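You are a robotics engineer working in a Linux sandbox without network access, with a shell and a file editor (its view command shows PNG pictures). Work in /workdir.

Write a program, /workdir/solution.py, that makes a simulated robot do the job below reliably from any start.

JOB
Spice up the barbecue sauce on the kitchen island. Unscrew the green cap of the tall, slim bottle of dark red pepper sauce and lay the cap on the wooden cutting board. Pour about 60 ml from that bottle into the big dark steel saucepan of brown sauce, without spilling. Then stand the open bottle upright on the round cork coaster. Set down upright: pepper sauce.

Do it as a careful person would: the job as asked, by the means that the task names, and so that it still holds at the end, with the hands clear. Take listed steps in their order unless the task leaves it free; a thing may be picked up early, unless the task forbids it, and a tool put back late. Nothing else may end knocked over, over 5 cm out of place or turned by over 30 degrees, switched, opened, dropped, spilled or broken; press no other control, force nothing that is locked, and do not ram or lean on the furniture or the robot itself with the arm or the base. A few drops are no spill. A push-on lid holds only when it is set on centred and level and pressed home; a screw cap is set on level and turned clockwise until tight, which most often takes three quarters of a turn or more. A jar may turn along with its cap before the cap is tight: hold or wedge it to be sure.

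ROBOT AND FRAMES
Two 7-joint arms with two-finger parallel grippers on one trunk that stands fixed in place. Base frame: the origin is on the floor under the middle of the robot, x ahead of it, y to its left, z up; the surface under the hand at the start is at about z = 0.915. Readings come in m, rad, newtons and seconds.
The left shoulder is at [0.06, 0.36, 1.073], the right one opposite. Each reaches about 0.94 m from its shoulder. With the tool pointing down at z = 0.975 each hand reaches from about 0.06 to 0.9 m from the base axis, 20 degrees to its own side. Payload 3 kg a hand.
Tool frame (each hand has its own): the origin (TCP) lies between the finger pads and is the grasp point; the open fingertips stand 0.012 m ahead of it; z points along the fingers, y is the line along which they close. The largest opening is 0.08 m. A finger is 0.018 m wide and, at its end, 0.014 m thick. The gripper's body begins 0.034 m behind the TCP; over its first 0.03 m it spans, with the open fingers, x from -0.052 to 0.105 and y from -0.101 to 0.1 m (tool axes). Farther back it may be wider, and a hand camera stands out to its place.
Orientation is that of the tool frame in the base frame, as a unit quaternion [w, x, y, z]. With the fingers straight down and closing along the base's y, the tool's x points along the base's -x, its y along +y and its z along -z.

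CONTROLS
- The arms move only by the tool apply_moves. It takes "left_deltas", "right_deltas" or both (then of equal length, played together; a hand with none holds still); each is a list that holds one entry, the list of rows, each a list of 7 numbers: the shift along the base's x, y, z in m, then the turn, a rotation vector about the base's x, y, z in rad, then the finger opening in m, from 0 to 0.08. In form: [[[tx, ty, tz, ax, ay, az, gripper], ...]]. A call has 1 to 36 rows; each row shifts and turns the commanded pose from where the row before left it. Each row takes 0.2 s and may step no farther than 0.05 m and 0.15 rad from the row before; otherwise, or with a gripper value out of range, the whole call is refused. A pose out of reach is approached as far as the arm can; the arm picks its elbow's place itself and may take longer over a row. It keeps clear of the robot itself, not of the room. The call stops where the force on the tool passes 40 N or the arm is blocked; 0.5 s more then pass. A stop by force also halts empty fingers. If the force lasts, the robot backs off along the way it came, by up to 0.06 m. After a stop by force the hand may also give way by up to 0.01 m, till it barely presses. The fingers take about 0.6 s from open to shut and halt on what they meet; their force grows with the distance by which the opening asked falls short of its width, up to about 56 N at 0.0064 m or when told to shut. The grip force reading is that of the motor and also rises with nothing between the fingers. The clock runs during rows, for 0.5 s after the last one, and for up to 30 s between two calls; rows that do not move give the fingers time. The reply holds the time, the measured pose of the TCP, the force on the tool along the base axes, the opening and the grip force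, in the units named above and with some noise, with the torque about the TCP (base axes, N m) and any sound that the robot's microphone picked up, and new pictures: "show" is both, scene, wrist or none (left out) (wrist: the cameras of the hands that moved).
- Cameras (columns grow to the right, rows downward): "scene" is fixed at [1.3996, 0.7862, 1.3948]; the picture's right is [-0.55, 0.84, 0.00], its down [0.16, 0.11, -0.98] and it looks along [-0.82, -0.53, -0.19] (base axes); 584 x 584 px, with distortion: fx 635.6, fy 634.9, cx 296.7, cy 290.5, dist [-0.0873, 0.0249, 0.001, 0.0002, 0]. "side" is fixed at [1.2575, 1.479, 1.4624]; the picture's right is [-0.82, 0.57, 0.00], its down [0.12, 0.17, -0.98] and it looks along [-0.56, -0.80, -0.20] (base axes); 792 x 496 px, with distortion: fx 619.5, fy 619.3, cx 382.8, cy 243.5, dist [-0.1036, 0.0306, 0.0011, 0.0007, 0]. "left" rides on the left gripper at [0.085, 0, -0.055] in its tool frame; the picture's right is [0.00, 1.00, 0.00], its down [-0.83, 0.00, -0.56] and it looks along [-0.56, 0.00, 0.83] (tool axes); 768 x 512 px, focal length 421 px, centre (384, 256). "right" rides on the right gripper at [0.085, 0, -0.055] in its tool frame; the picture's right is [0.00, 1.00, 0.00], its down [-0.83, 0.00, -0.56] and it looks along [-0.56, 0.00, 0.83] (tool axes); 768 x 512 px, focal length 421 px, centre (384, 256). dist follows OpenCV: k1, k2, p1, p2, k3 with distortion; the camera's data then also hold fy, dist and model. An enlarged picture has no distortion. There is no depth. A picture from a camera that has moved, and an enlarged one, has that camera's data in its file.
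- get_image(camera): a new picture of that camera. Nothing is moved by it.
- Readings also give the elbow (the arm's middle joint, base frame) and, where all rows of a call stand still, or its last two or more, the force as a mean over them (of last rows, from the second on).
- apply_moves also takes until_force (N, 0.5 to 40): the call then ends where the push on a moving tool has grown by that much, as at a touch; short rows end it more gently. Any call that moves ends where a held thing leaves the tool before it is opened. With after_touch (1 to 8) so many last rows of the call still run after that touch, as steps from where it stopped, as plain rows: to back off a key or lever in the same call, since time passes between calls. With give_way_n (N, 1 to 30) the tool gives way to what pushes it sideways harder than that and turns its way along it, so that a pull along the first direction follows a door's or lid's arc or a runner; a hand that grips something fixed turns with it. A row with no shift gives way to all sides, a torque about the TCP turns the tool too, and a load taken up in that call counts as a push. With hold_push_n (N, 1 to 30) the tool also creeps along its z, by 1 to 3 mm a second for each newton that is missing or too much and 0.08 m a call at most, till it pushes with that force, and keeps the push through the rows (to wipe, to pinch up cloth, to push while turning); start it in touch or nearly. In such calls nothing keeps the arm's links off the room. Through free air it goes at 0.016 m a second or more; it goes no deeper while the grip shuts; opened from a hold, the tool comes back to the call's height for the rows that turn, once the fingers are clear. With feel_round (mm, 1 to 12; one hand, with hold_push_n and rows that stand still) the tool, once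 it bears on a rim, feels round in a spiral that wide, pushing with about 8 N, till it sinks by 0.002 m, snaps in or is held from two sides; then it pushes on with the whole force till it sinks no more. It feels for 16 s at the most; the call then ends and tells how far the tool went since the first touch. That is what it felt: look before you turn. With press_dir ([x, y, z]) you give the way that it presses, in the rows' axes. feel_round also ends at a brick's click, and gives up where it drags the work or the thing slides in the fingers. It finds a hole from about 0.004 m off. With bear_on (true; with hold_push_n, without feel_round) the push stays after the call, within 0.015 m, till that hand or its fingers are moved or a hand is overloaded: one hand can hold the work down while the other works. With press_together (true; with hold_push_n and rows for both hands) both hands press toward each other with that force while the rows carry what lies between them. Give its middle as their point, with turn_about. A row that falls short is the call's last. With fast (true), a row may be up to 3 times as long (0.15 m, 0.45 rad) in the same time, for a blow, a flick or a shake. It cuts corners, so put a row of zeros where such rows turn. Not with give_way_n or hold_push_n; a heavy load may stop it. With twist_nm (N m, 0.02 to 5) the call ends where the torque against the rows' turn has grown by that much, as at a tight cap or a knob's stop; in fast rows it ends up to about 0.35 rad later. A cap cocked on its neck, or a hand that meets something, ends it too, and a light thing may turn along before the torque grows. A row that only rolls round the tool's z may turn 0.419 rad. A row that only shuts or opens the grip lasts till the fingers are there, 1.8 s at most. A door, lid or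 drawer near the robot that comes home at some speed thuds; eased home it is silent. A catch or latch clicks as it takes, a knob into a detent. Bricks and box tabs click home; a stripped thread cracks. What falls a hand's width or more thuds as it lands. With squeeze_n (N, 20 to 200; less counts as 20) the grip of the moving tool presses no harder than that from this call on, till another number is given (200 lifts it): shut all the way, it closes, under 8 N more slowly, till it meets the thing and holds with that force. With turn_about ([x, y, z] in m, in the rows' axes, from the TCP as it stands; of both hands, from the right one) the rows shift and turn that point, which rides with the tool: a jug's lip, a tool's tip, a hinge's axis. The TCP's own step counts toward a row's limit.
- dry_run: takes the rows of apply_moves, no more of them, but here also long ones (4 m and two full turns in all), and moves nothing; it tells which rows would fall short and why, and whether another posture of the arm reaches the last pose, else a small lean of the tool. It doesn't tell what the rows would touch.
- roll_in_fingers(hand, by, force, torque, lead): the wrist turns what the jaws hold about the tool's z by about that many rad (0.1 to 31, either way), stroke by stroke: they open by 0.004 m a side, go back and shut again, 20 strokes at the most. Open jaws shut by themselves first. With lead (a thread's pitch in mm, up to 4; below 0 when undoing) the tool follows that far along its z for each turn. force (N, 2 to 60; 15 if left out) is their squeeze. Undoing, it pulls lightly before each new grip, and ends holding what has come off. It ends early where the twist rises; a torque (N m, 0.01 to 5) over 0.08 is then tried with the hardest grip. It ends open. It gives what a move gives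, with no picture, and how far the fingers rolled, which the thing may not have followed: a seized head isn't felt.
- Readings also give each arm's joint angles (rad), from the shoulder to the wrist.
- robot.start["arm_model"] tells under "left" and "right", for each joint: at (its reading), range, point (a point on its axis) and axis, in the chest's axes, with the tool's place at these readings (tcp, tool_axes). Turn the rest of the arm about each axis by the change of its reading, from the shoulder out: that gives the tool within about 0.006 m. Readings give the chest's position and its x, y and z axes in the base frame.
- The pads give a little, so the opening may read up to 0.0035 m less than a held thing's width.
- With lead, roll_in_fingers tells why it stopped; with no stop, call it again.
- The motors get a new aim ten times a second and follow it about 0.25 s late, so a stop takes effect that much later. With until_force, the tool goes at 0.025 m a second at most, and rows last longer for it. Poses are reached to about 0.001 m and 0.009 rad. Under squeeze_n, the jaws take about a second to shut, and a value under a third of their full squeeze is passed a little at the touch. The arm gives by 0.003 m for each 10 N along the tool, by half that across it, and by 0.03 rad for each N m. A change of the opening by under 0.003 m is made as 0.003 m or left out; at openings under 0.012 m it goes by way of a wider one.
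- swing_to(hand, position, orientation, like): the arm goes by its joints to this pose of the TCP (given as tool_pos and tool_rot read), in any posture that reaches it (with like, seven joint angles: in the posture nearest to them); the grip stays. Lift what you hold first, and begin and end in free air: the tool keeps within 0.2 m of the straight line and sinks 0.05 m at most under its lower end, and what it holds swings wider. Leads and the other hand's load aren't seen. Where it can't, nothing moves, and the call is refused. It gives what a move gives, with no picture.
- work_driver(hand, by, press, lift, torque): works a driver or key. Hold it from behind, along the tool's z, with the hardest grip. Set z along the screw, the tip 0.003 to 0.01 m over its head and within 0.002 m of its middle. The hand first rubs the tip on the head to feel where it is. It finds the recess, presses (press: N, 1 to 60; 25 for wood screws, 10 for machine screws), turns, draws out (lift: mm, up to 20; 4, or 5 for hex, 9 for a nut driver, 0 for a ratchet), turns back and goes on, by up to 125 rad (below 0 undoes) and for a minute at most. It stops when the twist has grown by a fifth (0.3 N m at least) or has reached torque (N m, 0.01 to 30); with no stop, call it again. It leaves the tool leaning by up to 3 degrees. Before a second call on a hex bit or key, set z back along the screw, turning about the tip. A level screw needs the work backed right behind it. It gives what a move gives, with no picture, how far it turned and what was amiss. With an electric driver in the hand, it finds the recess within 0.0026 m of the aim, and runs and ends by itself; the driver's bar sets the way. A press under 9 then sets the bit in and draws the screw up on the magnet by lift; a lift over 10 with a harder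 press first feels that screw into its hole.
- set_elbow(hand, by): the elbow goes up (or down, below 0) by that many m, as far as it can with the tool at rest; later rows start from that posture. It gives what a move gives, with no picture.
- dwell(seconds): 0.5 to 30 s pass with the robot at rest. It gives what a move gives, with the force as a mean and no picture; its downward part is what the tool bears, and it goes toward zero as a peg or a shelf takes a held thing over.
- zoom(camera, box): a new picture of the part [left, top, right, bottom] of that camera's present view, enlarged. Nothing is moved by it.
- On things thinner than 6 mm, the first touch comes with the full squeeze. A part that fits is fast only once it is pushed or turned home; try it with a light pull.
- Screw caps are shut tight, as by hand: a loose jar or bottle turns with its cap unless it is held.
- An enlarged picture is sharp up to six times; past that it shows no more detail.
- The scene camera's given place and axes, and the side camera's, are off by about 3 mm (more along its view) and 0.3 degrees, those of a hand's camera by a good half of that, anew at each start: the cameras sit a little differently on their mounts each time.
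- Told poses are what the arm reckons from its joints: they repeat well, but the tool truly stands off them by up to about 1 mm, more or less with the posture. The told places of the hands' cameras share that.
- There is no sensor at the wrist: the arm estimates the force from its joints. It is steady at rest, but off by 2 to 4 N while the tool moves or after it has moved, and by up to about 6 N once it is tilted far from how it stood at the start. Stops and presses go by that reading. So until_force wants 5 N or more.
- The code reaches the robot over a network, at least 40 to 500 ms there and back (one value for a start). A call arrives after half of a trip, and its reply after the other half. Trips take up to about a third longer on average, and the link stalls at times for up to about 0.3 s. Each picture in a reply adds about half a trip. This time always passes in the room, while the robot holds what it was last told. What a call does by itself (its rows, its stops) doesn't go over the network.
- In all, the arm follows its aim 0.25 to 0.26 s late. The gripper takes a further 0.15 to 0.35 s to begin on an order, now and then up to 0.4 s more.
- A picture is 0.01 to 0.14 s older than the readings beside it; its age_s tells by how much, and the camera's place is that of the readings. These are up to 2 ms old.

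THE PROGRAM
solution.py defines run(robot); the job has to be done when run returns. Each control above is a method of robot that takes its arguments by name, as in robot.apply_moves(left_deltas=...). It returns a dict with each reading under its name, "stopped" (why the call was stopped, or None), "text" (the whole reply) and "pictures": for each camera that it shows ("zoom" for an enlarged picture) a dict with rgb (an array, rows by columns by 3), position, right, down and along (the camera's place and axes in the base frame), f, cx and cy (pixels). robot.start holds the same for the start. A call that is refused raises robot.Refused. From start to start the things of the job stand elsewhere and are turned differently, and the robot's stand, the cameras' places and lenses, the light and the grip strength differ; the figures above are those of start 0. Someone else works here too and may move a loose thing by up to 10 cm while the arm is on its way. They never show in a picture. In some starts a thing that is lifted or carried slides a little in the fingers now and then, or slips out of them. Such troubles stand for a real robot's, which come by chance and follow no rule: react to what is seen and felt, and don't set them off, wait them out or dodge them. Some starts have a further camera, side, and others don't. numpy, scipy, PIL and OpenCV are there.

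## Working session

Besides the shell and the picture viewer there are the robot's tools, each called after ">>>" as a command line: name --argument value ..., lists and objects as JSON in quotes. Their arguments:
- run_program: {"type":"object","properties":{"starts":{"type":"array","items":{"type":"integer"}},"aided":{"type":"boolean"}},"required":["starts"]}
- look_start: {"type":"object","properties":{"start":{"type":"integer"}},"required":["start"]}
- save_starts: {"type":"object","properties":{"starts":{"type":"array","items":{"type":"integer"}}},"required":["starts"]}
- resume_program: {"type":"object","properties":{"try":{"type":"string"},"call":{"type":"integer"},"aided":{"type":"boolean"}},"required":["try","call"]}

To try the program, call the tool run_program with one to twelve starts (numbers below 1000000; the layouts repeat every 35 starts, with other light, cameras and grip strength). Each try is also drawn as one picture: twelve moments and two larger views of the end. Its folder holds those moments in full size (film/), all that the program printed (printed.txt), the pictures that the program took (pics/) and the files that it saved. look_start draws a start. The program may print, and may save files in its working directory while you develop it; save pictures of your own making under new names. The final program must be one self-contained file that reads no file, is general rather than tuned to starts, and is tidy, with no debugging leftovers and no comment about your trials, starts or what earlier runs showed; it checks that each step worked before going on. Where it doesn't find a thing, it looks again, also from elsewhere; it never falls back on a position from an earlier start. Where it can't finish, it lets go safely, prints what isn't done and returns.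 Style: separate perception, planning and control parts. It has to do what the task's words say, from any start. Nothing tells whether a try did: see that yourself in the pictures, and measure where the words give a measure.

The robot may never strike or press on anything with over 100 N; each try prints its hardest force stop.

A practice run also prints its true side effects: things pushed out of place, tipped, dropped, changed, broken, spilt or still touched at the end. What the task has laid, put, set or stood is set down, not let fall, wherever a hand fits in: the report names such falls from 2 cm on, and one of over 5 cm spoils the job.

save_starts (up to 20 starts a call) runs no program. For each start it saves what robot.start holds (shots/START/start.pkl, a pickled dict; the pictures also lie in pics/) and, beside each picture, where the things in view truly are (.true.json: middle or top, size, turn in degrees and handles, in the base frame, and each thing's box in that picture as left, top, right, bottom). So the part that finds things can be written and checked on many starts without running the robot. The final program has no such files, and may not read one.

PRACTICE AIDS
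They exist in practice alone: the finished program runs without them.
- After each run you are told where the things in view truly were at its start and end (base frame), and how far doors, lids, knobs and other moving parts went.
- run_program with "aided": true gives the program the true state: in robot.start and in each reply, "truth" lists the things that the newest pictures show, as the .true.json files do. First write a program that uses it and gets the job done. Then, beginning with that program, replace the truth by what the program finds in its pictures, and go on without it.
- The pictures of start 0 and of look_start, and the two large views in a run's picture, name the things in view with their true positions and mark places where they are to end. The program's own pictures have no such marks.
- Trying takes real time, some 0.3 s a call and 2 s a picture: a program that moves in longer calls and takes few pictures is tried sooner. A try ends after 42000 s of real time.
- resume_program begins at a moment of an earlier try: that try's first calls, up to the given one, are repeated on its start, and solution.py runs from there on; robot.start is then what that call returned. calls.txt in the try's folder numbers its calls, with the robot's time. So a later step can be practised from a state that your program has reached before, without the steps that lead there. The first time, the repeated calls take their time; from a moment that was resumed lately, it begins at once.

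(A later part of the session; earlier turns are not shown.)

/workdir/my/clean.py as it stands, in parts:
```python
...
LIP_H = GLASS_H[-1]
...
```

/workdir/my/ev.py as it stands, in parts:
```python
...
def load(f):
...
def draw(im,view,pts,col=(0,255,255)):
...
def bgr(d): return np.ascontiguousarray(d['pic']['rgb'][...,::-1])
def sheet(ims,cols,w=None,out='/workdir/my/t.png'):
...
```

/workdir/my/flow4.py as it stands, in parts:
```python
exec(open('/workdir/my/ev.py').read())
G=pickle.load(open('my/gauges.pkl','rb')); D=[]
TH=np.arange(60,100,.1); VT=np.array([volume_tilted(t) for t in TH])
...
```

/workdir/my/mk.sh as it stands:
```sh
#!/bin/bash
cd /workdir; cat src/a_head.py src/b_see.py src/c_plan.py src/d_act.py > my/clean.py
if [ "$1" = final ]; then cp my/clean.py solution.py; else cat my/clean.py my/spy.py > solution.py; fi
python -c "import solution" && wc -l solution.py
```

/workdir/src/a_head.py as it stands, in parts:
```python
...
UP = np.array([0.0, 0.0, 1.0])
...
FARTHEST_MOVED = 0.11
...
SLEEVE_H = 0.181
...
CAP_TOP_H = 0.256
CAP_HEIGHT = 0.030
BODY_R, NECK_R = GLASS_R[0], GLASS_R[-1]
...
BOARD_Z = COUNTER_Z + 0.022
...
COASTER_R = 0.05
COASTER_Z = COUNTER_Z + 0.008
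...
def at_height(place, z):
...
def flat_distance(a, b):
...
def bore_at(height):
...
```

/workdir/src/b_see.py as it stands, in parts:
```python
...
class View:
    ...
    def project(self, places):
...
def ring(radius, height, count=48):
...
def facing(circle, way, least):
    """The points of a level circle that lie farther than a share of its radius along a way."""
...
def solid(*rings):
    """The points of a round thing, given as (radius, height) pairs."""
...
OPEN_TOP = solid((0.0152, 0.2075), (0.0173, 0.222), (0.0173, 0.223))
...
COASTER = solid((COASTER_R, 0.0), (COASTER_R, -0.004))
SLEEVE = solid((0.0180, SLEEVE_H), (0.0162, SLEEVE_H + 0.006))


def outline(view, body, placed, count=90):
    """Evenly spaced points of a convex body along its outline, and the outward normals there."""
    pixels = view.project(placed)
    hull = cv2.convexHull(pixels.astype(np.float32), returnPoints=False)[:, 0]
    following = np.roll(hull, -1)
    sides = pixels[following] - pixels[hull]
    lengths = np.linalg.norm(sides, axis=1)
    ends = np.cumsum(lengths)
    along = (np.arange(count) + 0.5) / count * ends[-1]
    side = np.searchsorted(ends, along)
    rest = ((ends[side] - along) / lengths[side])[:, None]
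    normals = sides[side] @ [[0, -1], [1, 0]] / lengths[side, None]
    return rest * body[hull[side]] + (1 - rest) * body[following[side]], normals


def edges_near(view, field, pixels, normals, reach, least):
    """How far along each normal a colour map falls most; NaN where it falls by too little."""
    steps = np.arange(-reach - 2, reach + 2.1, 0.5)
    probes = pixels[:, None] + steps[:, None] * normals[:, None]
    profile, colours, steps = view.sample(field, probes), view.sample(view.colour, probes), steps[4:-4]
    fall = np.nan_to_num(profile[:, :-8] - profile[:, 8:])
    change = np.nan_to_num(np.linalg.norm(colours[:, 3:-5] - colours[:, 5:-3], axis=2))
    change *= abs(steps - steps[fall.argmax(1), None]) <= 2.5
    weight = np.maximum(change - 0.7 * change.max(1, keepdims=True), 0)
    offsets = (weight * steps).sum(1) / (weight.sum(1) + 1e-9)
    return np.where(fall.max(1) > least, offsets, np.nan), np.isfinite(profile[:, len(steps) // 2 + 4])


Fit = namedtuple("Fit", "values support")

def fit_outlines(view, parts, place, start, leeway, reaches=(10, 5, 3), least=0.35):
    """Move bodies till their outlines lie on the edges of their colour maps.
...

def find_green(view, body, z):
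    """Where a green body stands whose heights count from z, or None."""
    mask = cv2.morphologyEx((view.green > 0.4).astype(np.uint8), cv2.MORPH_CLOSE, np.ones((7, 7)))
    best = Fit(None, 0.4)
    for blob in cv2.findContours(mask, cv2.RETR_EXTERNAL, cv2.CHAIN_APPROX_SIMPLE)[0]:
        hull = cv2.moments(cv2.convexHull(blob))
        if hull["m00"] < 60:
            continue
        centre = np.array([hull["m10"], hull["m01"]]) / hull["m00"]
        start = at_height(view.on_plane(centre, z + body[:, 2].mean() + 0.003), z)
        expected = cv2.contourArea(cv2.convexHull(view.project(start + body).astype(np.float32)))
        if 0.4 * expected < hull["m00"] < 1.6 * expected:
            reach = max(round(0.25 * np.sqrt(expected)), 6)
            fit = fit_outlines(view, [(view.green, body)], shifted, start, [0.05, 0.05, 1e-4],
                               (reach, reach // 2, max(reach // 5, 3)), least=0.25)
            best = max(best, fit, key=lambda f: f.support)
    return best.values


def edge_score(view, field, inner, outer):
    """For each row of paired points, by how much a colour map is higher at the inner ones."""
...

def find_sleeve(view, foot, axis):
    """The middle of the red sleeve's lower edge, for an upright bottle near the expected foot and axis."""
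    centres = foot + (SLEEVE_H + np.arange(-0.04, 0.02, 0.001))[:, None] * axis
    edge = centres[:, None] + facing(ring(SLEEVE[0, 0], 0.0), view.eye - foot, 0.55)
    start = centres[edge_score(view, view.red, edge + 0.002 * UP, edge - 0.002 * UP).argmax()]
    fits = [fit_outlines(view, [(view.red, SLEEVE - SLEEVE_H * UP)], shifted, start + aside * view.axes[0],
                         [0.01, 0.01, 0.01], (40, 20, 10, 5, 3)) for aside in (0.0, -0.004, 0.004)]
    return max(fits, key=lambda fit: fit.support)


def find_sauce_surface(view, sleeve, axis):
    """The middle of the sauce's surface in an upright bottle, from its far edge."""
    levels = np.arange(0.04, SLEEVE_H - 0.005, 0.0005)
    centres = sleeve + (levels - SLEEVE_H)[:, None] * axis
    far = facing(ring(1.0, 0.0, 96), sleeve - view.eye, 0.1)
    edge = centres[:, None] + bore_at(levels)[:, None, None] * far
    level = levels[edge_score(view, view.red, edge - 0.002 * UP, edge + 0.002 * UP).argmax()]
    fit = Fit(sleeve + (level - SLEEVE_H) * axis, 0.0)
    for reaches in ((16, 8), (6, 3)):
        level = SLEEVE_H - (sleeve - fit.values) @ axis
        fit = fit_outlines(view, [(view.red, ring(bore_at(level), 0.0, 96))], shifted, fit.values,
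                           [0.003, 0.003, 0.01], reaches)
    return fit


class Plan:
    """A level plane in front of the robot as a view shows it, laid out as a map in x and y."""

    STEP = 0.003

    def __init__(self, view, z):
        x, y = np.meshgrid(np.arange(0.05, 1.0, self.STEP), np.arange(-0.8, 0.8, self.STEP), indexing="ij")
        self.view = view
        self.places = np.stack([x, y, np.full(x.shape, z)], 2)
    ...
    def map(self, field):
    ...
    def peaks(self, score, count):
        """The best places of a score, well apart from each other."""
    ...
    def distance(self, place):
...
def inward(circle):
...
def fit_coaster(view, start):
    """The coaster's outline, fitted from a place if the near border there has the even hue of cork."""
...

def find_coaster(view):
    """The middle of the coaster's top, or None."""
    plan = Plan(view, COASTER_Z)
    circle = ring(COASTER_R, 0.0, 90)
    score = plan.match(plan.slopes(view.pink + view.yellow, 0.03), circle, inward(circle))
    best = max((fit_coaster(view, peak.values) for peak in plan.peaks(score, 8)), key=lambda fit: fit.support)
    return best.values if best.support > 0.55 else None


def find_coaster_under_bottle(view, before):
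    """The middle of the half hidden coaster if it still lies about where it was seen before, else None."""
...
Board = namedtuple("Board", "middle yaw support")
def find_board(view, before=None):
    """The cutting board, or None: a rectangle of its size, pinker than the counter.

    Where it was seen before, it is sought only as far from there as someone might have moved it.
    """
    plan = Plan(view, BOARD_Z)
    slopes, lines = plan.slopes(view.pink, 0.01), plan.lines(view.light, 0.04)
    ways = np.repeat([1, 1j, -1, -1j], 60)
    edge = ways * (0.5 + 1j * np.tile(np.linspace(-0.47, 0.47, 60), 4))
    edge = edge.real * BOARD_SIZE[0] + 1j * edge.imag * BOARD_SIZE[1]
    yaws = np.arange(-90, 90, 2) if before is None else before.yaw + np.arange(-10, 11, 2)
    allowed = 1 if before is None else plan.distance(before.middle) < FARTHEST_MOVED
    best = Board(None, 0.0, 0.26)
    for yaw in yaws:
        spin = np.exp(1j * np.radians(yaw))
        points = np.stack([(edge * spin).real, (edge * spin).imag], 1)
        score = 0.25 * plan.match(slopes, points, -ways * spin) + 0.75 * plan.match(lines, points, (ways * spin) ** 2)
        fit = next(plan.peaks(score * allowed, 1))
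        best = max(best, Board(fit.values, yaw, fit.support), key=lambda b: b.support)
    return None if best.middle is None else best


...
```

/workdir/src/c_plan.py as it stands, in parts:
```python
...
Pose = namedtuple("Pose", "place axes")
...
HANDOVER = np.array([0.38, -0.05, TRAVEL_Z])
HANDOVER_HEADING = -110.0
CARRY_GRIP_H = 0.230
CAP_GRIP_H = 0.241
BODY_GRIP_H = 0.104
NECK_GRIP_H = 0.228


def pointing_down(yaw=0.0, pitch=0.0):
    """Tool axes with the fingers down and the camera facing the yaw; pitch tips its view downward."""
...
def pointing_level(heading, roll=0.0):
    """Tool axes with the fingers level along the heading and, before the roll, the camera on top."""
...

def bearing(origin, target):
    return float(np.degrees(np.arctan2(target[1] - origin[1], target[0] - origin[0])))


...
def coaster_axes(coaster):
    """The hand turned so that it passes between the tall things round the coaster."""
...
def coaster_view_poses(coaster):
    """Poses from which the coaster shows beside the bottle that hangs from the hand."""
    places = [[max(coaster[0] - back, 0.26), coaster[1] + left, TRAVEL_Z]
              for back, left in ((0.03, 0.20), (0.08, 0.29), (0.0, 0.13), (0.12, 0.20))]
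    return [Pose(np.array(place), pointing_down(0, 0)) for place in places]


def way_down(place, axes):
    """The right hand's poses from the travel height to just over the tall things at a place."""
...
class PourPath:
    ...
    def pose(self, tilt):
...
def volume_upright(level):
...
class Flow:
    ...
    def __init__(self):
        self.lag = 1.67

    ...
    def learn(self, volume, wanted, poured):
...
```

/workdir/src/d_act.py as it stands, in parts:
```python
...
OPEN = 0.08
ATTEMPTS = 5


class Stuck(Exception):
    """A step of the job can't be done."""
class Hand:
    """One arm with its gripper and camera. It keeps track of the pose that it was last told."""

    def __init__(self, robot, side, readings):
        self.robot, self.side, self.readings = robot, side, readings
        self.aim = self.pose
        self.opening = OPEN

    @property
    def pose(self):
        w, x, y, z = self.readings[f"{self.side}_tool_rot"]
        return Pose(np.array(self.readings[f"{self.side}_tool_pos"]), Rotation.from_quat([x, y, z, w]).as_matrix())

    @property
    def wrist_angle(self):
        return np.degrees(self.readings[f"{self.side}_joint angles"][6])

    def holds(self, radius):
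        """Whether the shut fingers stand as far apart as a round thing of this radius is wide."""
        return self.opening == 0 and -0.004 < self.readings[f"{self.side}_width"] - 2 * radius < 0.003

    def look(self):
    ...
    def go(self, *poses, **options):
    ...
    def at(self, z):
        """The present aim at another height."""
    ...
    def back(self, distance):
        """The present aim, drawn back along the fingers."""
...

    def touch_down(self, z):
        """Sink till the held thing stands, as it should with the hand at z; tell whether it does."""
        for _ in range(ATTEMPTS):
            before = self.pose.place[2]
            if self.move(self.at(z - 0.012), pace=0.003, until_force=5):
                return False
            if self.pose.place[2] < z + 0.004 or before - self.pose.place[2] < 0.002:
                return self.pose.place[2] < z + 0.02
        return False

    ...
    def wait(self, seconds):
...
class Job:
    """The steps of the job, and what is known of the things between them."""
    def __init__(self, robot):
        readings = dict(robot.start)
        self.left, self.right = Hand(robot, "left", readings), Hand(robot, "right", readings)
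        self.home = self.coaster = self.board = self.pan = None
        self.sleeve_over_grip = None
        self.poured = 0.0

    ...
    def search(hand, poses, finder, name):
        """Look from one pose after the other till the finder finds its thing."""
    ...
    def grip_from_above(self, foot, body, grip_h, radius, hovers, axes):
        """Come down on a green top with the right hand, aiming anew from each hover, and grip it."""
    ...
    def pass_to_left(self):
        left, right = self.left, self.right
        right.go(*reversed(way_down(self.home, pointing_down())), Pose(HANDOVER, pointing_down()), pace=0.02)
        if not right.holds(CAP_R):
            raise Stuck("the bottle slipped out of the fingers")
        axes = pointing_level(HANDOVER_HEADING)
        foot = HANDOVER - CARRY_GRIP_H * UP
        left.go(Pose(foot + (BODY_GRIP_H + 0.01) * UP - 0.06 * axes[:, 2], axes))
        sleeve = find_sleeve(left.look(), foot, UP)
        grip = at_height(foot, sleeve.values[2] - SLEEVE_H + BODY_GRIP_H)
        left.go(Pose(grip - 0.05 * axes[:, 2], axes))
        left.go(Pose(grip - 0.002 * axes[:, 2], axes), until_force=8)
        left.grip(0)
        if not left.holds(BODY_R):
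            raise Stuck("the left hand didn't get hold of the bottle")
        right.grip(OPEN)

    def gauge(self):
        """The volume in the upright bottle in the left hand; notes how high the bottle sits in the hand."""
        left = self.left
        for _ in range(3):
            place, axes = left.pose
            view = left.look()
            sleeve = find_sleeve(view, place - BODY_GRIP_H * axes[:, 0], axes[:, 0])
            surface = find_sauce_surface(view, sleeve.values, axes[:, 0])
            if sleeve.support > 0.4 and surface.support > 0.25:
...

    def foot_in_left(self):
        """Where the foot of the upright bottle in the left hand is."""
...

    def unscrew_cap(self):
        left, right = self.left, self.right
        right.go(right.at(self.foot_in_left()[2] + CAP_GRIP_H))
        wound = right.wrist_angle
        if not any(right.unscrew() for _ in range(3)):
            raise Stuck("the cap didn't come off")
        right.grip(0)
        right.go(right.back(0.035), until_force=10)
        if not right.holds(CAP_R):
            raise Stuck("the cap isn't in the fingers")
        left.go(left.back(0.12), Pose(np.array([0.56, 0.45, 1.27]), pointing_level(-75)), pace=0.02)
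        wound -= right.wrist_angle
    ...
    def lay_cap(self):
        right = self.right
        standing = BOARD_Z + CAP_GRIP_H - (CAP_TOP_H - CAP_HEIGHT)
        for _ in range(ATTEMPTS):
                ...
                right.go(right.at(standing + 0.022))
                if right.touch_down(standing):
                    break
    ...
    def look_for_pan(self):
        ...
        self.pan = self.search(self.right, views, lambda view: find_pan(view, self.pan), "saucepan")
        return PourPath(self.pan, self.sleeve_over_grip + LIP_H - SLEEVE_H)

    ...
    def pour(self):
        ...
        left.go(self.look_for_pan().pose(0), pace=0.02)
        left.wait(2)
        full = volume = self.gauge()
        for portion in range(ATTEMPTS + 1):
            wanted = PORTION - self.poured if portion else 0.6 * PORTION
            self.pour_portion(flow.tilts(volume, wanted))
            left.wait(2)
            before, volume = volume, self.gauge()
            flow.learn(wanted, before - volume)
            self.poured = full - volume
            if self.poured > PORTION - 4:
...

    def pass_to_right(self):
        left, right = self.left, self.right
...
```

```bash
cd /workdir && python - <<'E'
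s=open('src/b_see.py').read()
s=s.replace('''def find_coaster(view):
    """The middle of the coaster's top, or None."""
''','''def find_coaster(view, before=None):
    """The middle of the coaster's top, or None. Where it was seen before, it is sought near there."""
''').replace('''circle, inward(circle))
    best = max((fit_coaster''','''circle, inward(circle))
    if before is not None:
        score *= plan.distance(before) < FARTHEST_MOVED
    best = max((fit_coaster''').replace("best.support > 0.55 else None","best.support > 0.6 else None")
open('src/b_see.py','w').write(s)

s=open('src/c_plan.py').read()
s=s.replace("Pose(np.array(place), pointing_down(0, 0))","Pose(np.array(place), pointing_down())")
s=s.replace("NECK_GRIP_H = 0.228\n","NECK_GRIP_H = 0.228\nLOOSE_CAP_GRIP_H = CAP_GRIP_H - (CAP_TOP_H - CAP_HEIGHT)\n")
s=s.replace('''def bearing(origin''','''LEFT_ASIDE = Pose(np.array([0.56, 0.45, 1.27]), pointing_level(-75))


def bearing(origin''')
open('src/c_plan.py','w').write(s)

s=open('src/d_act.py').read()
def rep(a,b):
    global s
    assert s.count(a)==1,a
    s=s.replace(a,b)
rep('''    def touch_down(self, z):
        """Sink till the held thing stands, as it should with the hand at z; tell whether it does."""
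''','''    def touch_down(self, z, leeway):
        """Sink till the held thing stands; tell whether it does, with the hand at z or within the leeway over it."""
''')
rep("return self.pose.place[2] < z + 0.02\n","return self.pose.place[2] < z + leeway\n")
rep('''        self.sleeve_over_grip = None
''','''        self.sleeve_over_grip = SLEEVE_H - BODY_GRIP_H
        self.cap_is_off = False
''')
rep('''        sleeve = find_sleeve(left.look(), foot, UP)
        grip = at_height(foot, sleeve.values[2] - SLEEVE_H + BODY_GRIP_H)
''','''        grip = at_height(foot, self.sight_sleeve(foot)[1][2] - self.sleeve_over_grip)
''')
a=s.index('    def gauge(self)'); b=s.index('    def unscrew_cap')
s=s[:a]+'''    def sight_sleeve(self, foot):
        """The left hand's view of the upright bottle that should be at this foot, and its sleeve's edge."""
        for _ in range(ATTEMPTS):
            view = self.left.look()
            sleeve = find_sleeve(view, foot)
            if sleeve is not None:
                return view, sleeve
            self.left.wait(1)
        raise Stuck("the bottle wasn't seen at the left hand")

    def sight_held_sleeve(self):
        """The same for the bottle in the left hand; notes how high it sits there."""
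        grip = self.left.pose.place
        view, sleeve = self.sight_sleeve(grip + (self.sleeve_over_grip - SLEEVE_H) * UP)
        self.sleeve_over_grip = sleeve[2] - grip[2]
        return view, sleeve

    def held_foot_z(self):
        return self.sight_held_sleeve()[1][2] - SLEEVE_H

    def gauge(self):
        """The volume in the upright bottle in the left hand, once the sauce has settled."""
        for _ in range(ATTEMPTS):
            self.left.wait(2)
            level = find_sauce_level(*self.sight_held_sleeve())
            if level is not None:
                return volume_upright(level)
        raise Stuck("the sauce's level couldn't be read")

'''+s[b:]
rep("right.go(right.at(self.foot_in_left()[2] + CAP_GRIP_H))","right.go(right.at(self.held_foot_z() + CAP_GRIP_H))")
rep('''            raise Stuck("the cap didn't come off")
''','''            raise Stuck("the cap didn't come off")
        self.cap_is_off = True
''')
rep("left.go(left.back(0.12), Pose(np.array([0.56, 0.45, 1.27]), pointing_level(-75)), pace=0.02)","left.go(left.back(0.12), LEFT_ASIDE, pace=0.02)")
rep("standing = BOARD_Z + CAP_GRIP_H - (CAP_TOP_H - CAP_HEIGHT)","standing = BOARD_Z + LOOSE_CAP_GRIP_H")
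rep("if right.touch_down(standing):","if right.touch_down(standing, 0.016):")
rep('''        left.wait(2)
        full = volume''','''        full = volume''')
rep('''            left.wait(2)
            before, volume = volume, self.gauge()
            flow.learn(wanted, before - volume)
''','''            before, volume = volume, self.gauge()
            flow.learn(before, wanted, before - volume)
''')
a=s.index('    def pass_to_right')
s=s[:a]+'''    def release_left(self):
        self.left.grip(OPEN)
        self.left.go(self.left.back(0.15), LEFT_ASIDE)

    def pass_to_right(self):
        left, right = self.left, self.right
        above = Pose(HANDOVER + 0.055 * UP, pointing_down(HANDOVER_HEADING + 180))
        right.go(above)
        axes = pointing_level(HANDOVER_HEADING)
        grip = Pose(HANDOVER - (NECK_GRIP_H - SLEEVE_H + self.sleeve_over_grip) * UP, axes)
        left.go(Pose(grip.place - 0.15 * axes[:, 2], axes), grip, pace=0.02)
        views = [above, Pose(above.place, pointing_down(20))]
        for _ in range(ATTEMPTS):
            z = self.held_foot_z()
            foot = self.search(right, views, lambda view: find_green(view, OPEN_TOP, z), "bottle's neck")
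            if self.grip_from_above(foot, OPEN_TOP, NECK_GRIP_H, NECK_R, (0.047,), above.axes):
                self.release_left()
                return
            right.grip(OPEN)
            right.go(right.at(above.place[2]))
        raise Stuck("the right hand didn't get hold of the neck")

    def lower_onto_coaster(self):
        """Bring the bottle down on the coaster, looking at it on the way; tell whether it stands on it."""
        right = self.right
        self.coaster = self.search(right, coaster_view_poses(self.coaster),
                                   lambda view: find_coaster(view, self.coaster), "coaster")
        axes = coaster_axes(self.coaster)
        hover = (NECK_GRIP_H + 0.04) * UP
        right.go(*way_down(self.coaster, axes), Pose(self.coaster + hover, axes), pace=0.02)
        if not right.holds(NECK_R):
            raise Stuck("the bottle slipped out of the fingers")
        seen = find_coaster_under_bottle(right.look(), self.coaster)
        if seen is None:
            return False
        self.coaster = seen
        right.go(Pose(self.coaster + hover, axes))
        return (right.touch_down(COASTER_Z + NECK_GRIP_H, 0.03)
                and find_coaster_under_bottle(right.look(), self.coaster) is not None)

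    def stand_bottle(self):
        right = self.right
        for _ in range(ATTEMPTS):
            if self.lower_onto_coaster():
                right.grip(OPEN)
                right.go(right.at(1.28))
                foot = self.search(right, [right.aim, *coaster_view_poses(self.coaster)],
                                   lambda view: find_green(view, OPEN_TOP, COASTER_Z), "standing bottle")
                if flat_distance(foot, self.coaster) < COASTER_R - BODY_R - 0.003:
                    return
                if not self.grip_from_above(foot, OPEN_TOP, NECK_GRIP_H, NECK_R, (0.055,), right.aim.axes):
                    break
            right.go(*reversed(way_down(right.aim.place, right.aim.axes)), pace=0.02)
        raise Stuck("the bottle couldn't be stood on the coaster")

    def put_down(self, place, axes, grip_h):
        """Stand what the right hand holds on a place, by touch alone, and let go of it."""
        right = self.right
        right.go(*reversed(way_down(right.aim.place, right.aim.axes)), *way_down(place, axes), pace=0.02)
        if not right.touch_down(place[2] + grip_h, 0.03):
            raise Stuck("no place was found to stand it on")
        right.grip(OPEN)
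        right.go(right.at(1.28))

    def let_go(self):
        """Stand what the hands hold on the coaster or where the bottle stood, and open them."""
        left, right = self.left, self.right
        left.aim, right.aim = left.pose, right.pose
        if left.is_loaded and self.cap_is_off:
            left.go(Pose(left.at(LEFT_ASIDE.place[2]).place, pointing_level(bearing((0, 0), left.aim.axes[:, 2]))))
            if right.is_loaded:
                left.go(left.back(0.03), LEFT_ASIDE, pace=0.02)
                self.put_down(self.home, pointing_down(), LOOSE_CAP_GRIP_H)
            right.grip(OPEN)
            self.pass_to_right()
        elif left.is_loaded:
            right.grip(0)
            if not right.is_loaded:
                raise Stuck("the right hand didn't get hold of the bottle")
            self.release_left()
        if right.is_loaded and self.cap_is_off:
            self.put_down(self.coaster, coaster_axes(self.coaster), NECK_GRIP_H)
        elif right.is_loaded:
            self.put_down(self.home, pointing_down(), CARRY_GRIP_H)
        left.grip(OPEN)
        right.grip(OPEN)


def run(robot):
    job = Job(robot)
    to_do = [("unscrew the cap", [job.survey, job.lift_bottle, job.pass_to_left, job.unscrew_cap]),
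             ("lay the cap on the board", [job.lay_cap]),
             ("pour the sauce", [job.pour]),
             ("stand the bottle on the coaster", [job.pass_to_right, job.stand_bottle])]
    try:
        while to_do:
            for step in to_do[0][1]:
                step()
            del to_do[0]
    except (Stuck, robot.Refused) as why:
        print(f"Stopped: {why}. Not done: {', '.join(name for name, _ in to_do)}.")
        try:
            job.let_go()
        except (Stuck, robot.Refused) as why:
            print(f"Still holding on, so as to drop nothing: {why}.")
'''
rep('''    def holds(self, radius):''','''    @property
    def is_loaded(self):
        return self.opening == 0 and self.readings[f"{self.side}_width"] > 0.01

    def holds(self, radius):''')
open('src/d_act.py','w').write(s)

s=open('src/b_see.py').read()
a=s.index('def find_sleeve'); b=s.index('class Plan:')
s=s[:a]+'''def find_sleeve(view, foot):
    """The middle of the red sleeve's lower edge, or None, for an upright bottle near the expected foot."""
    centres = foot + (SLEEVE_H + np.arange(-0.04, 0.02, 0.001))[:, None] * UP
    edge = centres[:, None] + facing(ring(SLEEVE[0, 0], 0.0), view.eye - foot, 0.55)
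    start = centres[edge_score(view, view.red, edge + 0.002 * UP, edge - 0.002 * UP).argmax()]
    fits = [fit_outlines(view, [(view.red, SLEEVE)], shifted, start + aside * view.axes[0],
                         [0.01, 0.01, 0.01], (40, 20, 10, 5, 3)) for aside in (0.0, -0.004, 0.004)]
    best = max(fits, key=lambda fit: fit.support)
    return best.values if best.support > 0.35 and flat_distance(best.values, foot) < 0.016 else None


def find_sauce_level(view, sleeve):
    """How high the sauce stands over the foot of an upright bottle, or None, from its surface's far edge."""
    levels = np.arange(0.04, SLEEVE_H - 0.005, 0.0005)
    centres = sleeve + (levels - SLEEVE_H)[:, None] * UP
    edge = centres[:, None] + bore_at(levels)[:, None, None] * facing(ring(1.0, 0.0, 96), sleeve - view.eye, 0.1)
    fit = Fit(centres[edge_score(view, view.red, edge - 0.002 * UP, edge + 0.002 * UP).argmax()], 0.0)
    for reaches in ((16, 8), (6, 3)):
        surface = ring(bore_at(SLEEVE_H - sleeve[2] + fit.values[2]), 0.0, 96)
        fit = fit_outlines(view, [(view.red, surface)], shifted, fit.values, [0.003, 0.003, 0.01], reaches)
    return SLEEVE_H - np.linalg.norm(sleeve - fit.values) if fit.support > 0.25 else None


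'''+s[b:]
s=s.replace("SLEEVE = solid((0.0180, SLEEVE_H), (0.0162, SLEEVE_H + 0.006))","SLEEVE = solid((0.0180, 0.0), (0.0162, 0.006))")
open('src/b_see.py','w').write(s)
E
grep -n "fit_outlines(" src/*.py
```

```text
src/b_see.py:90:def fit_outlines(view, parts, place, start, leeway, reaches=(10, 5, 3), least=0.35):
src/b_see.py:141:            fit = fit_outlines(view, [(view.green, body)], shifted, start, [0.05, 0.05, 1e-4],
src/b_see.py:158:    fits = [fit_outlines(view, [(view.red, SLEEVE)], shifted, start + aside * view.axes[0],
src/b_see.py:172:        fit = fit_outlines(view, [(view.red, surface)], shifted, fit.values, [0.003, 0.003, 0.01], reaches)
src/b_see.py:236:        return fit_outlines(view, [(cork, COASTER)], shifted, start, [0.01, 0.01, 1e-4], (10, 6, 3))
```

```bash
cd /workdir && python - <<'E'
s=open('src/b_see.py').read()
def rep(a,b,n=1):
    global s
    assert s.count(a)==n,(a,s.count(a))
    s=s.replace(a,b)
a=s.index('def outline(view'); b=s.index('def edges_near')
s=s[:a]+'''def outline(view, body, place, count=90):
    """Evenly spaced points of a convex body along its outline at a place, and the outward normals there."""
    pixels = view.project(place + body)
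'''+s[s.index('    hull = cv2.convexHull(pixels.astype',a):]
a=s.index('Fit = namedtuple'); b=s.index('def find_green')
s=s[:a]+'''Fit = namedtuple("Fit", "place support")


def best_of(fits):
    return max(fits, key=lambda fit: fit.support)


def fit_outline(view, field, body, start, leeway, reaches, least=0.35):
    """Shift a body till its outline lies on the edges of a colour map.

    leeway tells how far from its start it may be expected along each axis. The support is the share
    of the outline in the picture that ends on an edge.
    """
    place = start
    for reach in reaches:
        points, normals = outline(view, body, place)
        pixels = view.project(place + points)
        offsets, visible = edges_near(view, field, pixels, normals, reach, least)
        found = np.isfinite(offsets)
        if found.sum() < 10:
            return Fit(place, 0.0)
        points, normals, targets = points[found], normals[found], (pixels + offsets[:, None] * normals)[found]

        def misses(where):
            return ((view.project(where + points) - targets) * normals).sum(1)

        def costs(where):
            return np.append(reach / 3 * np.arctan(misses(where) * 3 / reach), (where - start) / leeway)

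        place = least_squares(costs, place, x_scale=leeway).x
    millimetre = 0.001 * view.focal / np.linalg.norm(place + points - view.eye, axis=1)
    return Fit(place, (abs(misses(place)) < np.maximum(1.5, 0.8 * millimetre)).sum() / max(visible.sum(), 1))


'''+s[b:]
rep('''            fit = fit_outlines(view, [(view.green, body)], shifted, start, [0.05, 0.05, 1e-4],
                               (reach, reach // 2, max(reach // 5, 3)), least=0.25)
            best = max(best, fit, key=lambda f: f.support)
    return best.values
''','''            reaches = (reach, reach // 2, max(reach // 5, 3))
            fits.append(fit_outline(view, view.green, body, start, [0.05, 0.05, 1e-4], reaches, least=0.25))
    return best_of(fits).place
''')
rep("    best = Fit(None, 0.4)\n","    fits = [Fit(None, 0.4)]\n")
rep('''    fits = [fit_outlines(view, [(view.red, SLEEVE)], shifted, start + aside * view.axes[0],
                         [0.01, 0.01, 0.01], (40, 20, 10, 5, 3)) for aside in (0.0, -0.004, 0.004)]
    best = max(fits, key=lambda fit: fit.support)
    return best.values if best.support > 0.35 and flat_distance(best.values, foot) < 0.016 else None
''','''    best = best_of(fit_outline(view, view.red, SLEEVE, start + aside * view.axes[0], [0.01] * 3, (40, 20, 10, 5, 3))
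                   for aside in (0.0, -0.004, 0.004))
    return best.place if best.support > 0.35 and flat_distance(best.place, foot) < 0.02 else None
''')
rep("fit_outlines(view, [(view.red, surface)], shifted, fit.values,","fit_outline(view, view.red, surface, fit.place,")
rep("fit_outlines(view, [(cork, COASTER)], shifted, start,","fit_outline(view, cork, COASTER, start,")
rep("best = max((fit_coaster(view, peak.values) for peak in plan.peaks(score, 8)), key=lambda fit: fit.support)","best = best_of(fit_coaster(view, peak.place) for peak in plan.peaks(score, 8))")
rep("best = max(best, Board(fit.values, yaw, fit.support), key=lambda b: b.support)","best = best_of([best, Board(fit.place, yaw, fit.support)])")
s=s.replace('fit.values','fit.place').replace('best.values','best.place').replace('peak.values','peak.place')
open('src/b_see.py','w').write(s)
E
grep -n "\.values" src/*.py; sed -i 's/\.values/.place/g' my/t12.py my/t20.py
cat > my/t17.py <<'E'
exec(open('/workdir/my/ev.py').read())
from multiprocessing import Pool
def one(f):
    d,v=load(f); p,R=d['pose']['left']
    b=d['T']['pepper sauce bottle']; tr=np.array(b['centre'])+[0,0,.054]
    s=find_sleeve(v,HANDOVER-CARRY_GRIP_H*UP if f.endswith('pass_to_left.pkl') or 'pass_to_left.sight' in f else p-BODY_GRIP_H*UP)
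    if s is None: return f,None,None
    l=find_sauce_level(v,s) if 'gauge' in f else None
    return f,np.round((s-tr)*1e3,1),l and round(volume_upright(l),1)
fs=sorted(glob.glob(sys.argv[1]+'/d_*pass_to_left.pkl')+glob.glob(sys.argv[1]+'/d_*gauge.pkl')+glob.glob(sys.argv[1]+'/d_*sight*.pkl'))
with Pool(8) as P: out=P.map(one,fs)
import itertools
for run,g in itertools.groupby(out,key=lambda o:o[0].split('/')[1]):
    g=list(g); E_=np.array([o[1] for o in g if o[1] is not None]); print(run,'none',sum(o[1] is None for o in g),'ez',E_[:,2].min(),E_[:,2].max(),'exy',np.hypot(*E_[:,:2].T).max().round(1),[o[2] for o in g if 'gauge' in o[0]])
E
python my/t17.py 'runs/01[12]*'; python my/t20.py | awk '{print $5,$7,$8,$9}' | tr '\n' ';'; my/mk.sh
```

```text
011_start0 none 0 ez 0.3 1.2 exy 1.6 [336.8, 335.0, 302.6, 286.6, 284.3, 285.1, 283.5, 281.4, 278.6]
011_start10 none 0 ez -2.9 -1.7 exy 2.4 [310.7, 308.6, 270.6, 254.7, 253.5, 254.0]
011_start11 none 0 ez -1.4 -0.5 exy 1.8 [313.3, 310.7, 283.7, 266.6, 263.7, 260.6, 259.2, 257.9, 256.5]
011_start12 none 0 ez 2.0 2.9 exy 2.3 [351.8, 350.4, 310.8, 296.3, 294.2, 296.9]
011_start4 none 0 ez 0.6 1.7 exy 3.1 [336.2, 334.1, 295.1, 281.7, 281.3, 278.0, 274.7, 271.7, 269.8]
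011_start7 none 0 ez 2.1 3.2 exy 3.2 [312.0, 310.4, 280.5, 259.9, 261.4, 258.8, 258.9, 258.2, 256.6]
011_start9 none 0 ez 1.9 2.5 exy 3.6 [307.3, 305.2, 268.9, 256.0, 252.0, 250.3, 251.0, 250.5, 245.8, 247.5]
012_start13 none 0 ez 2.2 2.9 exy 4.2 [363.0, 362.4, 342.4, 300.9, 300.9]
012_start14 none 0 ez 0.5 1.3 exy 3.4 [350.0, 349.2, 318.9, 292.8, 293.7]
012_start15 none 0 ez 0.1 0.9 exy 2.2 [303.1, 300.5, 254.1, 243.3, 247.4]
012_start16 none 3 ez 4.6 4.6 exy 7.7 [None, None, None]
012_start17 none 3 ez 4.9 4.9 exy 7.1 [None, None, None]
012_start18 none 0 ez -0.3 0.2 exy 3.5 [265.3, 264.4, 222.6, 205.5, 215.3]
012_start19 none 0 ez 0.7 1.7 exy 3.4 [321.2, 319.4, 282.1, 264.3, 260.2, 263.1]
012_start20 none 0 ez -0.5 0.4 exy 1.5 [333.8, 332.0, 293.1, 268.0, 268.3]
012_start21 none 0 ez 0.1 1.3 exy 1.0 [346.6, 346.5, 346.6, 345.2, 310.1, 280.4, 280.9]
012_start8 none 0 ez 0.9 2.3 exy 3.6 [351.7, 350.9, 326.5, 283.0, 285.2]
0.62 3 [(0.16, 0.08),;0.60 3 [(0.22, 0.035),;0.64 3 [(0.16, 0.1),;0.62 4 [(0.16, 0.08),;0.67 3 [(0.16, 0.1),;0.60 4 [(0.16, 0.035),;0.67 3 [(0.28, 0.05),;0.58 3 [(0.14, 0.08),;0.67 3 [(0.28, 0.05),;0.63 3 [(0.24, 0.035),;0.54 2 [(0.14, 0.025),;0.57 3 [(0.16, 0.025),;0.58 2 [(0.23, 0.05),;0.52 2 [(0.27, 0.05),;0.54 2 [] ;0.56 2 [] ;0.66 1 [(0.13, 0.08)];0.59 1 [(0.23, 0.025),;0.58 2 [(0.22, 0.05)];0.64 2 [(0.29, 0.035),;0.46 1 [(0.18, 0.025),;0.41 2 [(0.18, 0.025),;0.44 1 [(0.17, 0.025),;0.43 1 [(0.19, 0.025),;0.42 1 [(0.22, 0.025),;0.70 2 [] ;0.63 2 [] ;0.54 3 [(0.23, 0.035),;0.52 3 [(0.19, 0.035),;0.67 4 [(0.16, 0.05),;0.64 3 [(0.14, 0.025),;990 solution.py
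```

```bash
cd /workdir && sed -i 's/fit.support > 0.28 and flat_distance(fit.place, before)/fit.support > 0.33 and flat_distance(fit.place, before)/' src/b_see.py && cat > my/t22.py <<'E'
exec(open('/workdir/my/ev.py').read())
_f=fit_outline; last=[]
def fit_outline(*a,**k):
    r=_f(*a,**k); last.append((r,a[2])); return r
ims=[]
for f in sys.argv[1:]:
    d,v=load(f); p,R=d['pose']['left']; s=find_sleeve(v,p-BODY_GRIP_H*UP); l=find_sauce_level(v,s); fit,body=last[-1]
    im=bgr(d); draw(im,v,fit.place+body); draw(im,v,s+SLEEVE); cv2.putText(im,'%.1f sup %.2f off %s'%(volume_upright(l),fit.support,np.round((fit.place-s)@R*1e3,1)),(5,500),0,.7,(0,255,0),2); ims.append(im)
sheet(ims,3,640)
E
python my/t22.py runs/012_start18/d_*gauge* runs/012_start15/d_*pass_to_right*gauge*
```

```text
(no output)
```

View /workdir/my/t.png

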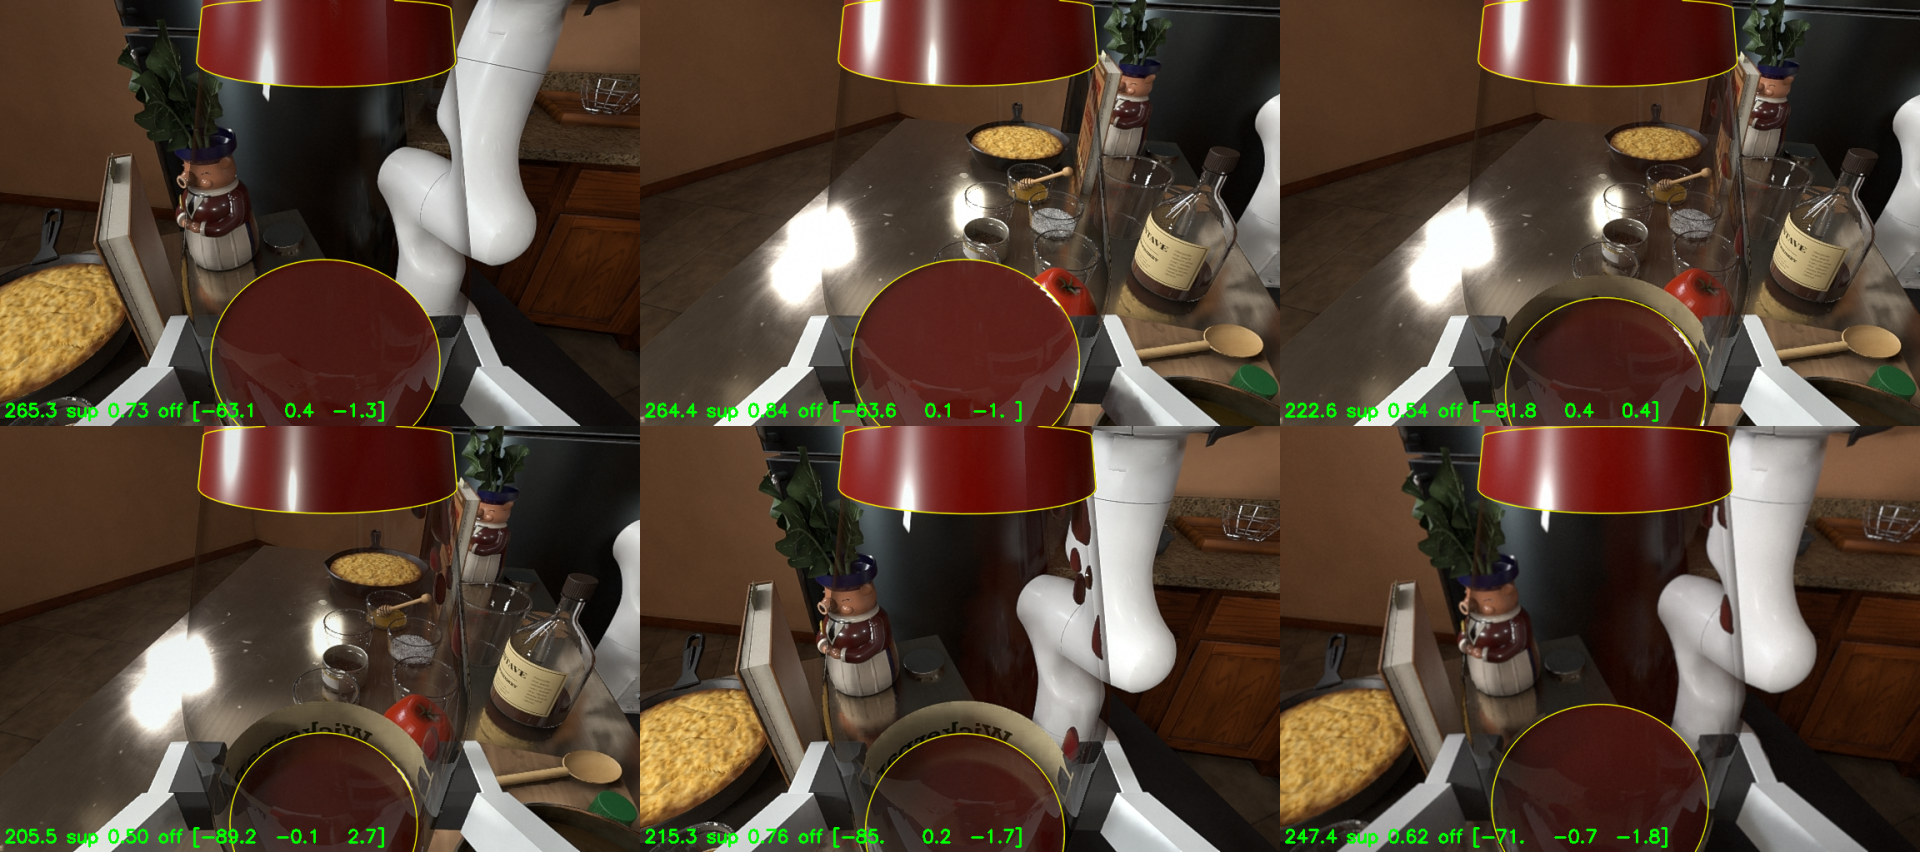

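```bash
cd /workdir && cat > my/t23.py <<'E'
exec(open('/workdir/my/ev.py').read())
from multiprocessing import Pool
import itertools
LE=(.003,.0005,.00025,.00012,.00003)
def lev(view,sleeve,le):
    levels = np.arange(0.04, SLEEVE_H - 0.005, 0.0005)
    centres = sleeve + (levels - SLEEVE_H)[:, None] * UP
    edge = centres[:, None] + bore_at(levels)[:, None, None] * facing(ring(1.0, 0.0, 96), sleeve - view.eye, 0.1)
    fit = Fit(centres[edge_score(view, view.red, edge - 0.002 * UP, edge + 0.002 * UP).argmax()], 0.0)
    for reaches in ((16, 8), (6, 3)):
        surface = ring(bore_at(SLEEVE_H - sleeve[2] + fit.place[2]), 0.0, 96)
        st=fit.place.copy()
        fit = fit_outline(view, view.red, surface, st, [le, le, 0.01], reaches)
    return volume_upright(SLEEVE_H - np.linalg.norm(sleeve - fit.place)),fit.support
def one(f):
    d,v=load(f); p,R=d['pose']['left']; s=find_sleeve(v,p-BODY_GRIP_H*UP)
    return f,None if s is None else np.array([lev(v,s,le) for le in LE])
fs=sorted(glob.glob(sys.argv[1]+'/d_*gauge*.pkl'))
with Pool(8) as P: out=[o for o in P.map(one,fs) if o[1] is not None]
a=[];b=[];G=[{} for _ in LE]
for run,g in itertools.groupby(out,key=lambda o:o[0].split('/')[1]):
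    g=list(g); u=[o[1][:,0] for o in g if 'unscrew' in o[0]]; p=[o[1][:,0] for o in g if 'pour' in o[0]]; r=[o[1][:,0] for o in g if 'pass_to_right' in o[0]]
    if u: a.append(u[-1]-p[0])
    if r: b.append(r[0]-p[-1])
    print(run,'total',np.round(p[0]-p[-1],1),'minsup',np.round(np.min([o[1][:,1] for o in g],0),2))
    for j in range(len(LE)): G[j]['runs/'+run]=np.array([[0]*6+[x[j]] for x in p])
print(np.mean(a,0),np.std(a,0)); print(np.mean(b,0),np.std(b,0))
import subprocess
for j in range(len(LE)):
    pickle.dump(G[j],open('my/gauges.pkl','wb')); print(LE[j]); print(subprocess.run('python my/flow4.py | grep "^static "',shell=True,capture_output=True,text=True).stdout)
E
python my/t23.py 'runs/01[12]*'
```

```text
011_start0 total [56.4 56.4 56.4 56.1 54.9] minsup [0.61 0.61 0.62 0.51 0.5 ]
011_start10 total [55.1 55.1 55.1 55.4 56.4] minsup [0.48 0.48 0.48 0.48 0.5 ]
011_start11 total [54.3 54.3 54.4 55.5 57. ] minsup [0.58 0.58 0.58 0.56 0.5 ]
011_start12 total [56.2 56.1 55.9 54.5 53.2] minsup [0.49 0.49 0.49 0.47 0.46]
011_start4 total [64.2 64.2 63.7 62.8 60.3] minsup [0.56 0.56 0.51 0.49 0.48]
011_start7 total [53.8 54.1 53.9 54.4 53.8] minsup [0.66 0.66 0.66 0.66 0.66]
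011_start9 total [59.4 59.1 59.  59.1 58. ] minsup [0.54 0.54 0.53 0.56 0.47]
012_start13 total [61.5 61.5 61.5 61.7 61.7] minsup [0.53 0.53 0.48 0.46 0.46]
012_start14 total [56.4 56.5 56.5 56.1 56. ] minsup [0.51 0.51 0.51 0.46 0.47]
012_start15 total [57.2 57.2 57.3 57.8 57.8] minsup [0.59 0.59 0.59 0.59 0.55]
012_start18 total [58.9 52.6 52.7 51.7 50.4] minsup [0.5  0.48 0.5  0.5  0.5 ]
012_start19 total [59.2 58.6 58.6 58.4 58.6] minsup [0.53 0.53 0.53 0.53 0.47]
012_start20 total [63.9 63.9 63.8 63.6 61.9] minsup [0.5  0.49 0.49 0.5  0.52]
012_start21 total [64.8 64.8 64.8 64.5 64.2] minsup [0.55 0.55 0.54 0.5  0.49]
012_start8 total [68.  67.9 67.4 66.6 65.1] minsup [0.42 0.42 0.44 0.43 0.44]
[1.6217 1.5586 1.0189 0.1985 0.2916] [0.6192 0.6139 0.8639 0.9683 0.5466]
[ 2.3173  1.5319  1.0701  0.3756 -0.1083] [2.6783 1.1483 0.7785 0.7486 0.9986]
0.003
static 1000.0 [0.64 1.65] rms 3.38 first 4.16 later 3.07 offsd 0.00
static 8 [0.65 1.66] rms 1.89 first 2.30 later 1.72 offsd 0.21

0.0005
static 1000.0 [0.65 1.69] rms 3.45 first 4.25 later 3.13 offsd 0.00
static 8 [0.67 1.72] rms 1.79 first 2.11 later 1.66 offsd 0.22

0.00025
static 1000.0 [0.65 1.69] rms 3.39 first 4.20 later 3.07 offsd 0.00
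static 8 [0.67 1.72] rms 1.72 first 2.07 later 1.58 offsd 0.21

0.00012
static 1000.0 [0.65 1.7 ] rms 3.33 first 4.02 later 3.05 offsd 0.00
static 8 [0.66 1.72] rms 1.70 first 1.98 later 1.58 offsd 0.21

3e-05
static 1000.0 [0.64 1.69] rms 3.17 first 3.70 later 2.96 offsd 0.00
static 8 [0.66 1.7 ] rms 1.64 first 1.81 later 1.57 offsd 0.20
```

```bash
cd /workdir && python - <<'E'
s=open('src/b_see.py').read()
def rep(a,b,n=1):
    global s
    assert s.count(a)==n,(a,s.count(a))
    s=s.replace(a,b)
rep('Fit = namedtuple("Fit", "place support")\n','Fit = namedtuple("Fit", "place support")\nFIXED = 3e-5\n')
rep("1e-4]","FIXED]",2)
a=s.index('    fit = Fit(centres[edge_score(view, view.red, edge - 0.002'); b=s.index('class Plan:')
s=s[:a]+'''    level = levels[edge_score(view, view.red, edge - 0.002 * UP, edge + 0.002 * UP).argmax()]
    for reaches in ((16, 8), (6, 3)):
        fit = fit_outline(view, view.red, ring(bore_at(level), 0.0, 96), foot + level * UP, [FIXED, FIXED, 0.01], reaches)
        level = fit.place[2] - foot[2]
    return level if fit.support > 0.25 else None


'''+s[b:]
rep('''    levels = np.arange(0.04, SLEEVE_H - 0.005, 0.0005)
    centres = sleeve + (levels - SLEEVE_H)[:, None] * UP
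    edge = centres[:, None] + bore_at(levels)[:, None, None] * facing(ring(1.0, 0.0, 96), sleeve - view.eye, 0.1)
''','''    levels = np.arange(0.04, SLEEVE_H - 0.005, 0.0005)
    far = facing(ring(1.0, 0.0, 96), foot - view.eye, 0.1)
    edge = foot + levels[:, None, None] * UP + bore_at(levels)[:, None, None] * far
''')
rep("def find_sauce_level(view, sleeve):","def find_sauce_level(view, foot):")
rep('''def find_sleeve(view, foot):
    """The middle of the red sleeve's lower edge, or None, for an upright bottle near the expected foot."""''','''def find_foot(view, foot):
    """The foot of an upright bottle that is expected about there, or None, from its red sleeve's lower edge."""''')
rep("    return best.place if best.support > 0.35 and flat_distance(best.place, foot) < 0.02 else None","    return best.place - SLEEVE_H * UP if best.support > 0.35 and flat_distance(best.place, foot) < 0.02 else None")
open('src/b_see.py','w').write(s)

s=open('src/d_act.py').read()
rep("self.sleeve_over_grip = SLEEVE_H - BODY_GRIP_H","self.left_grip_h = BODY_GRIP_H")
rep("grip = at_height(foot, self.sight_sleeve(foot)[1][2] - self.sleeve_over_grip)","grip = at_height(foot, self.sight_bottle(foot).foot[2] + BODY_GRIP_H)")
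a=s.index('    def sight_sleeve'); b=s.index('    def gauge')
s=s[:a]+'''    def sight_bottle(self, expected):
        """The left hand's view of the upright bottle before it, and where its foot is."""
        for _ in range(ATTEMPTS):
            view = self.left.look()
            foot = find_foot(view, expected)
            if foot is not None:
                return Sighting(view, foot)
            self.left.wait(1)
        raise Stuck("the bottle wasn't seen at the left hand")

    def sight_held_bottle(self):
        """The same for the bottle in the left hand; notes how far it has slid in the fingers."""
        grip = self.left.pose.place
        sighting = self.sight_bottle(grip - self.left_grip_h * UP)
        self.left_grip_h = grip[2] - sighting.foot[2]
        return sighting

'''+s[b:]
rep("self.sight_held_sleeve()","self.sight_held_bottle()")
rep("self.held_foot_z()","self.sight_held_bottle().foot[2]",2)
rep("self.sleeve_over_grip + LIP_H - SLEEVE_H","LIP_H - self.left_grip_h")
rep("(NECK_GRIP_H - SLEEVE_H + self.sleeve_over_grip)","(NECK_GRIP_H - self.left_grip_h)")
rep("ATTEMPTS = 5\n",'ATTEMPTS = 5\n\nSighting = namedtuple("Sighting", "view foot")\n')
open('src/d_act.py','w').write(s)
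s=open('src/c_plan.py').read()
rep("self.lag = 1.67","self.lag = 1.7")
open('src/c_plan.py','w').write(s)
E
sed -i 's/s=find_sleeve(/s=find_foot(/; s/tr=np.array(b\[.centre.\])+\[0,0,.054\]/tr=np.array(b["centre"])-[0,0,.127]/' my/t17.py; python my/t17.py 'runs/012*'; my/mk.sh; python -m pyflakes my/clean.py 2>&1 | head
```

```text
012_start13 none 0 ez 2.2 2.9 exy 4.2 [361.8, 361.6, 340.7, 299.7, 300.4]
012_start14 none 0 ez 0.5 1.3 exy 3.4 [347.7, 348.0, 319.3, 292.0, 293.1]
012_start15 none 0 ez 0.1 0.9 exy 2.2 [302.5, 301.6, 253.4, 243.9, 243.3]
012_start16 none 3 ez 4.6 4.6 exy 7.7 [None, None, None]
012_start17 none 3 ez 4.9 4.9 exy 7.1 [None, None, None]
012_start18 none 0 ez -0.3 0.2 exy 3.5 [263.0, 262.0, 222.9, 211.6, 209.2]
012_start19 none 0 ez 0.7 1.7 exy 3.4 [319.6, 319.5, 281.8, 264.8, 260.8, 260.5]
012_start20 none 0 ez -0.5 0.4 exy 1.5 [330.8, 331.1, 295.4, 269.4, 268.9]
012_start21 none 0 ez 0.1 1.3 exy 1.0 [343.7, 343.7, 343.7, 343.4, 311.6, 279.3, 280.2]
012_start8 none 0 ez 0.9 2.3 exy 3.6 [349.0, 349.9, 325.7, 284.8, 285.9]
990 solution.py
python3.13: No module named pyflakes
```

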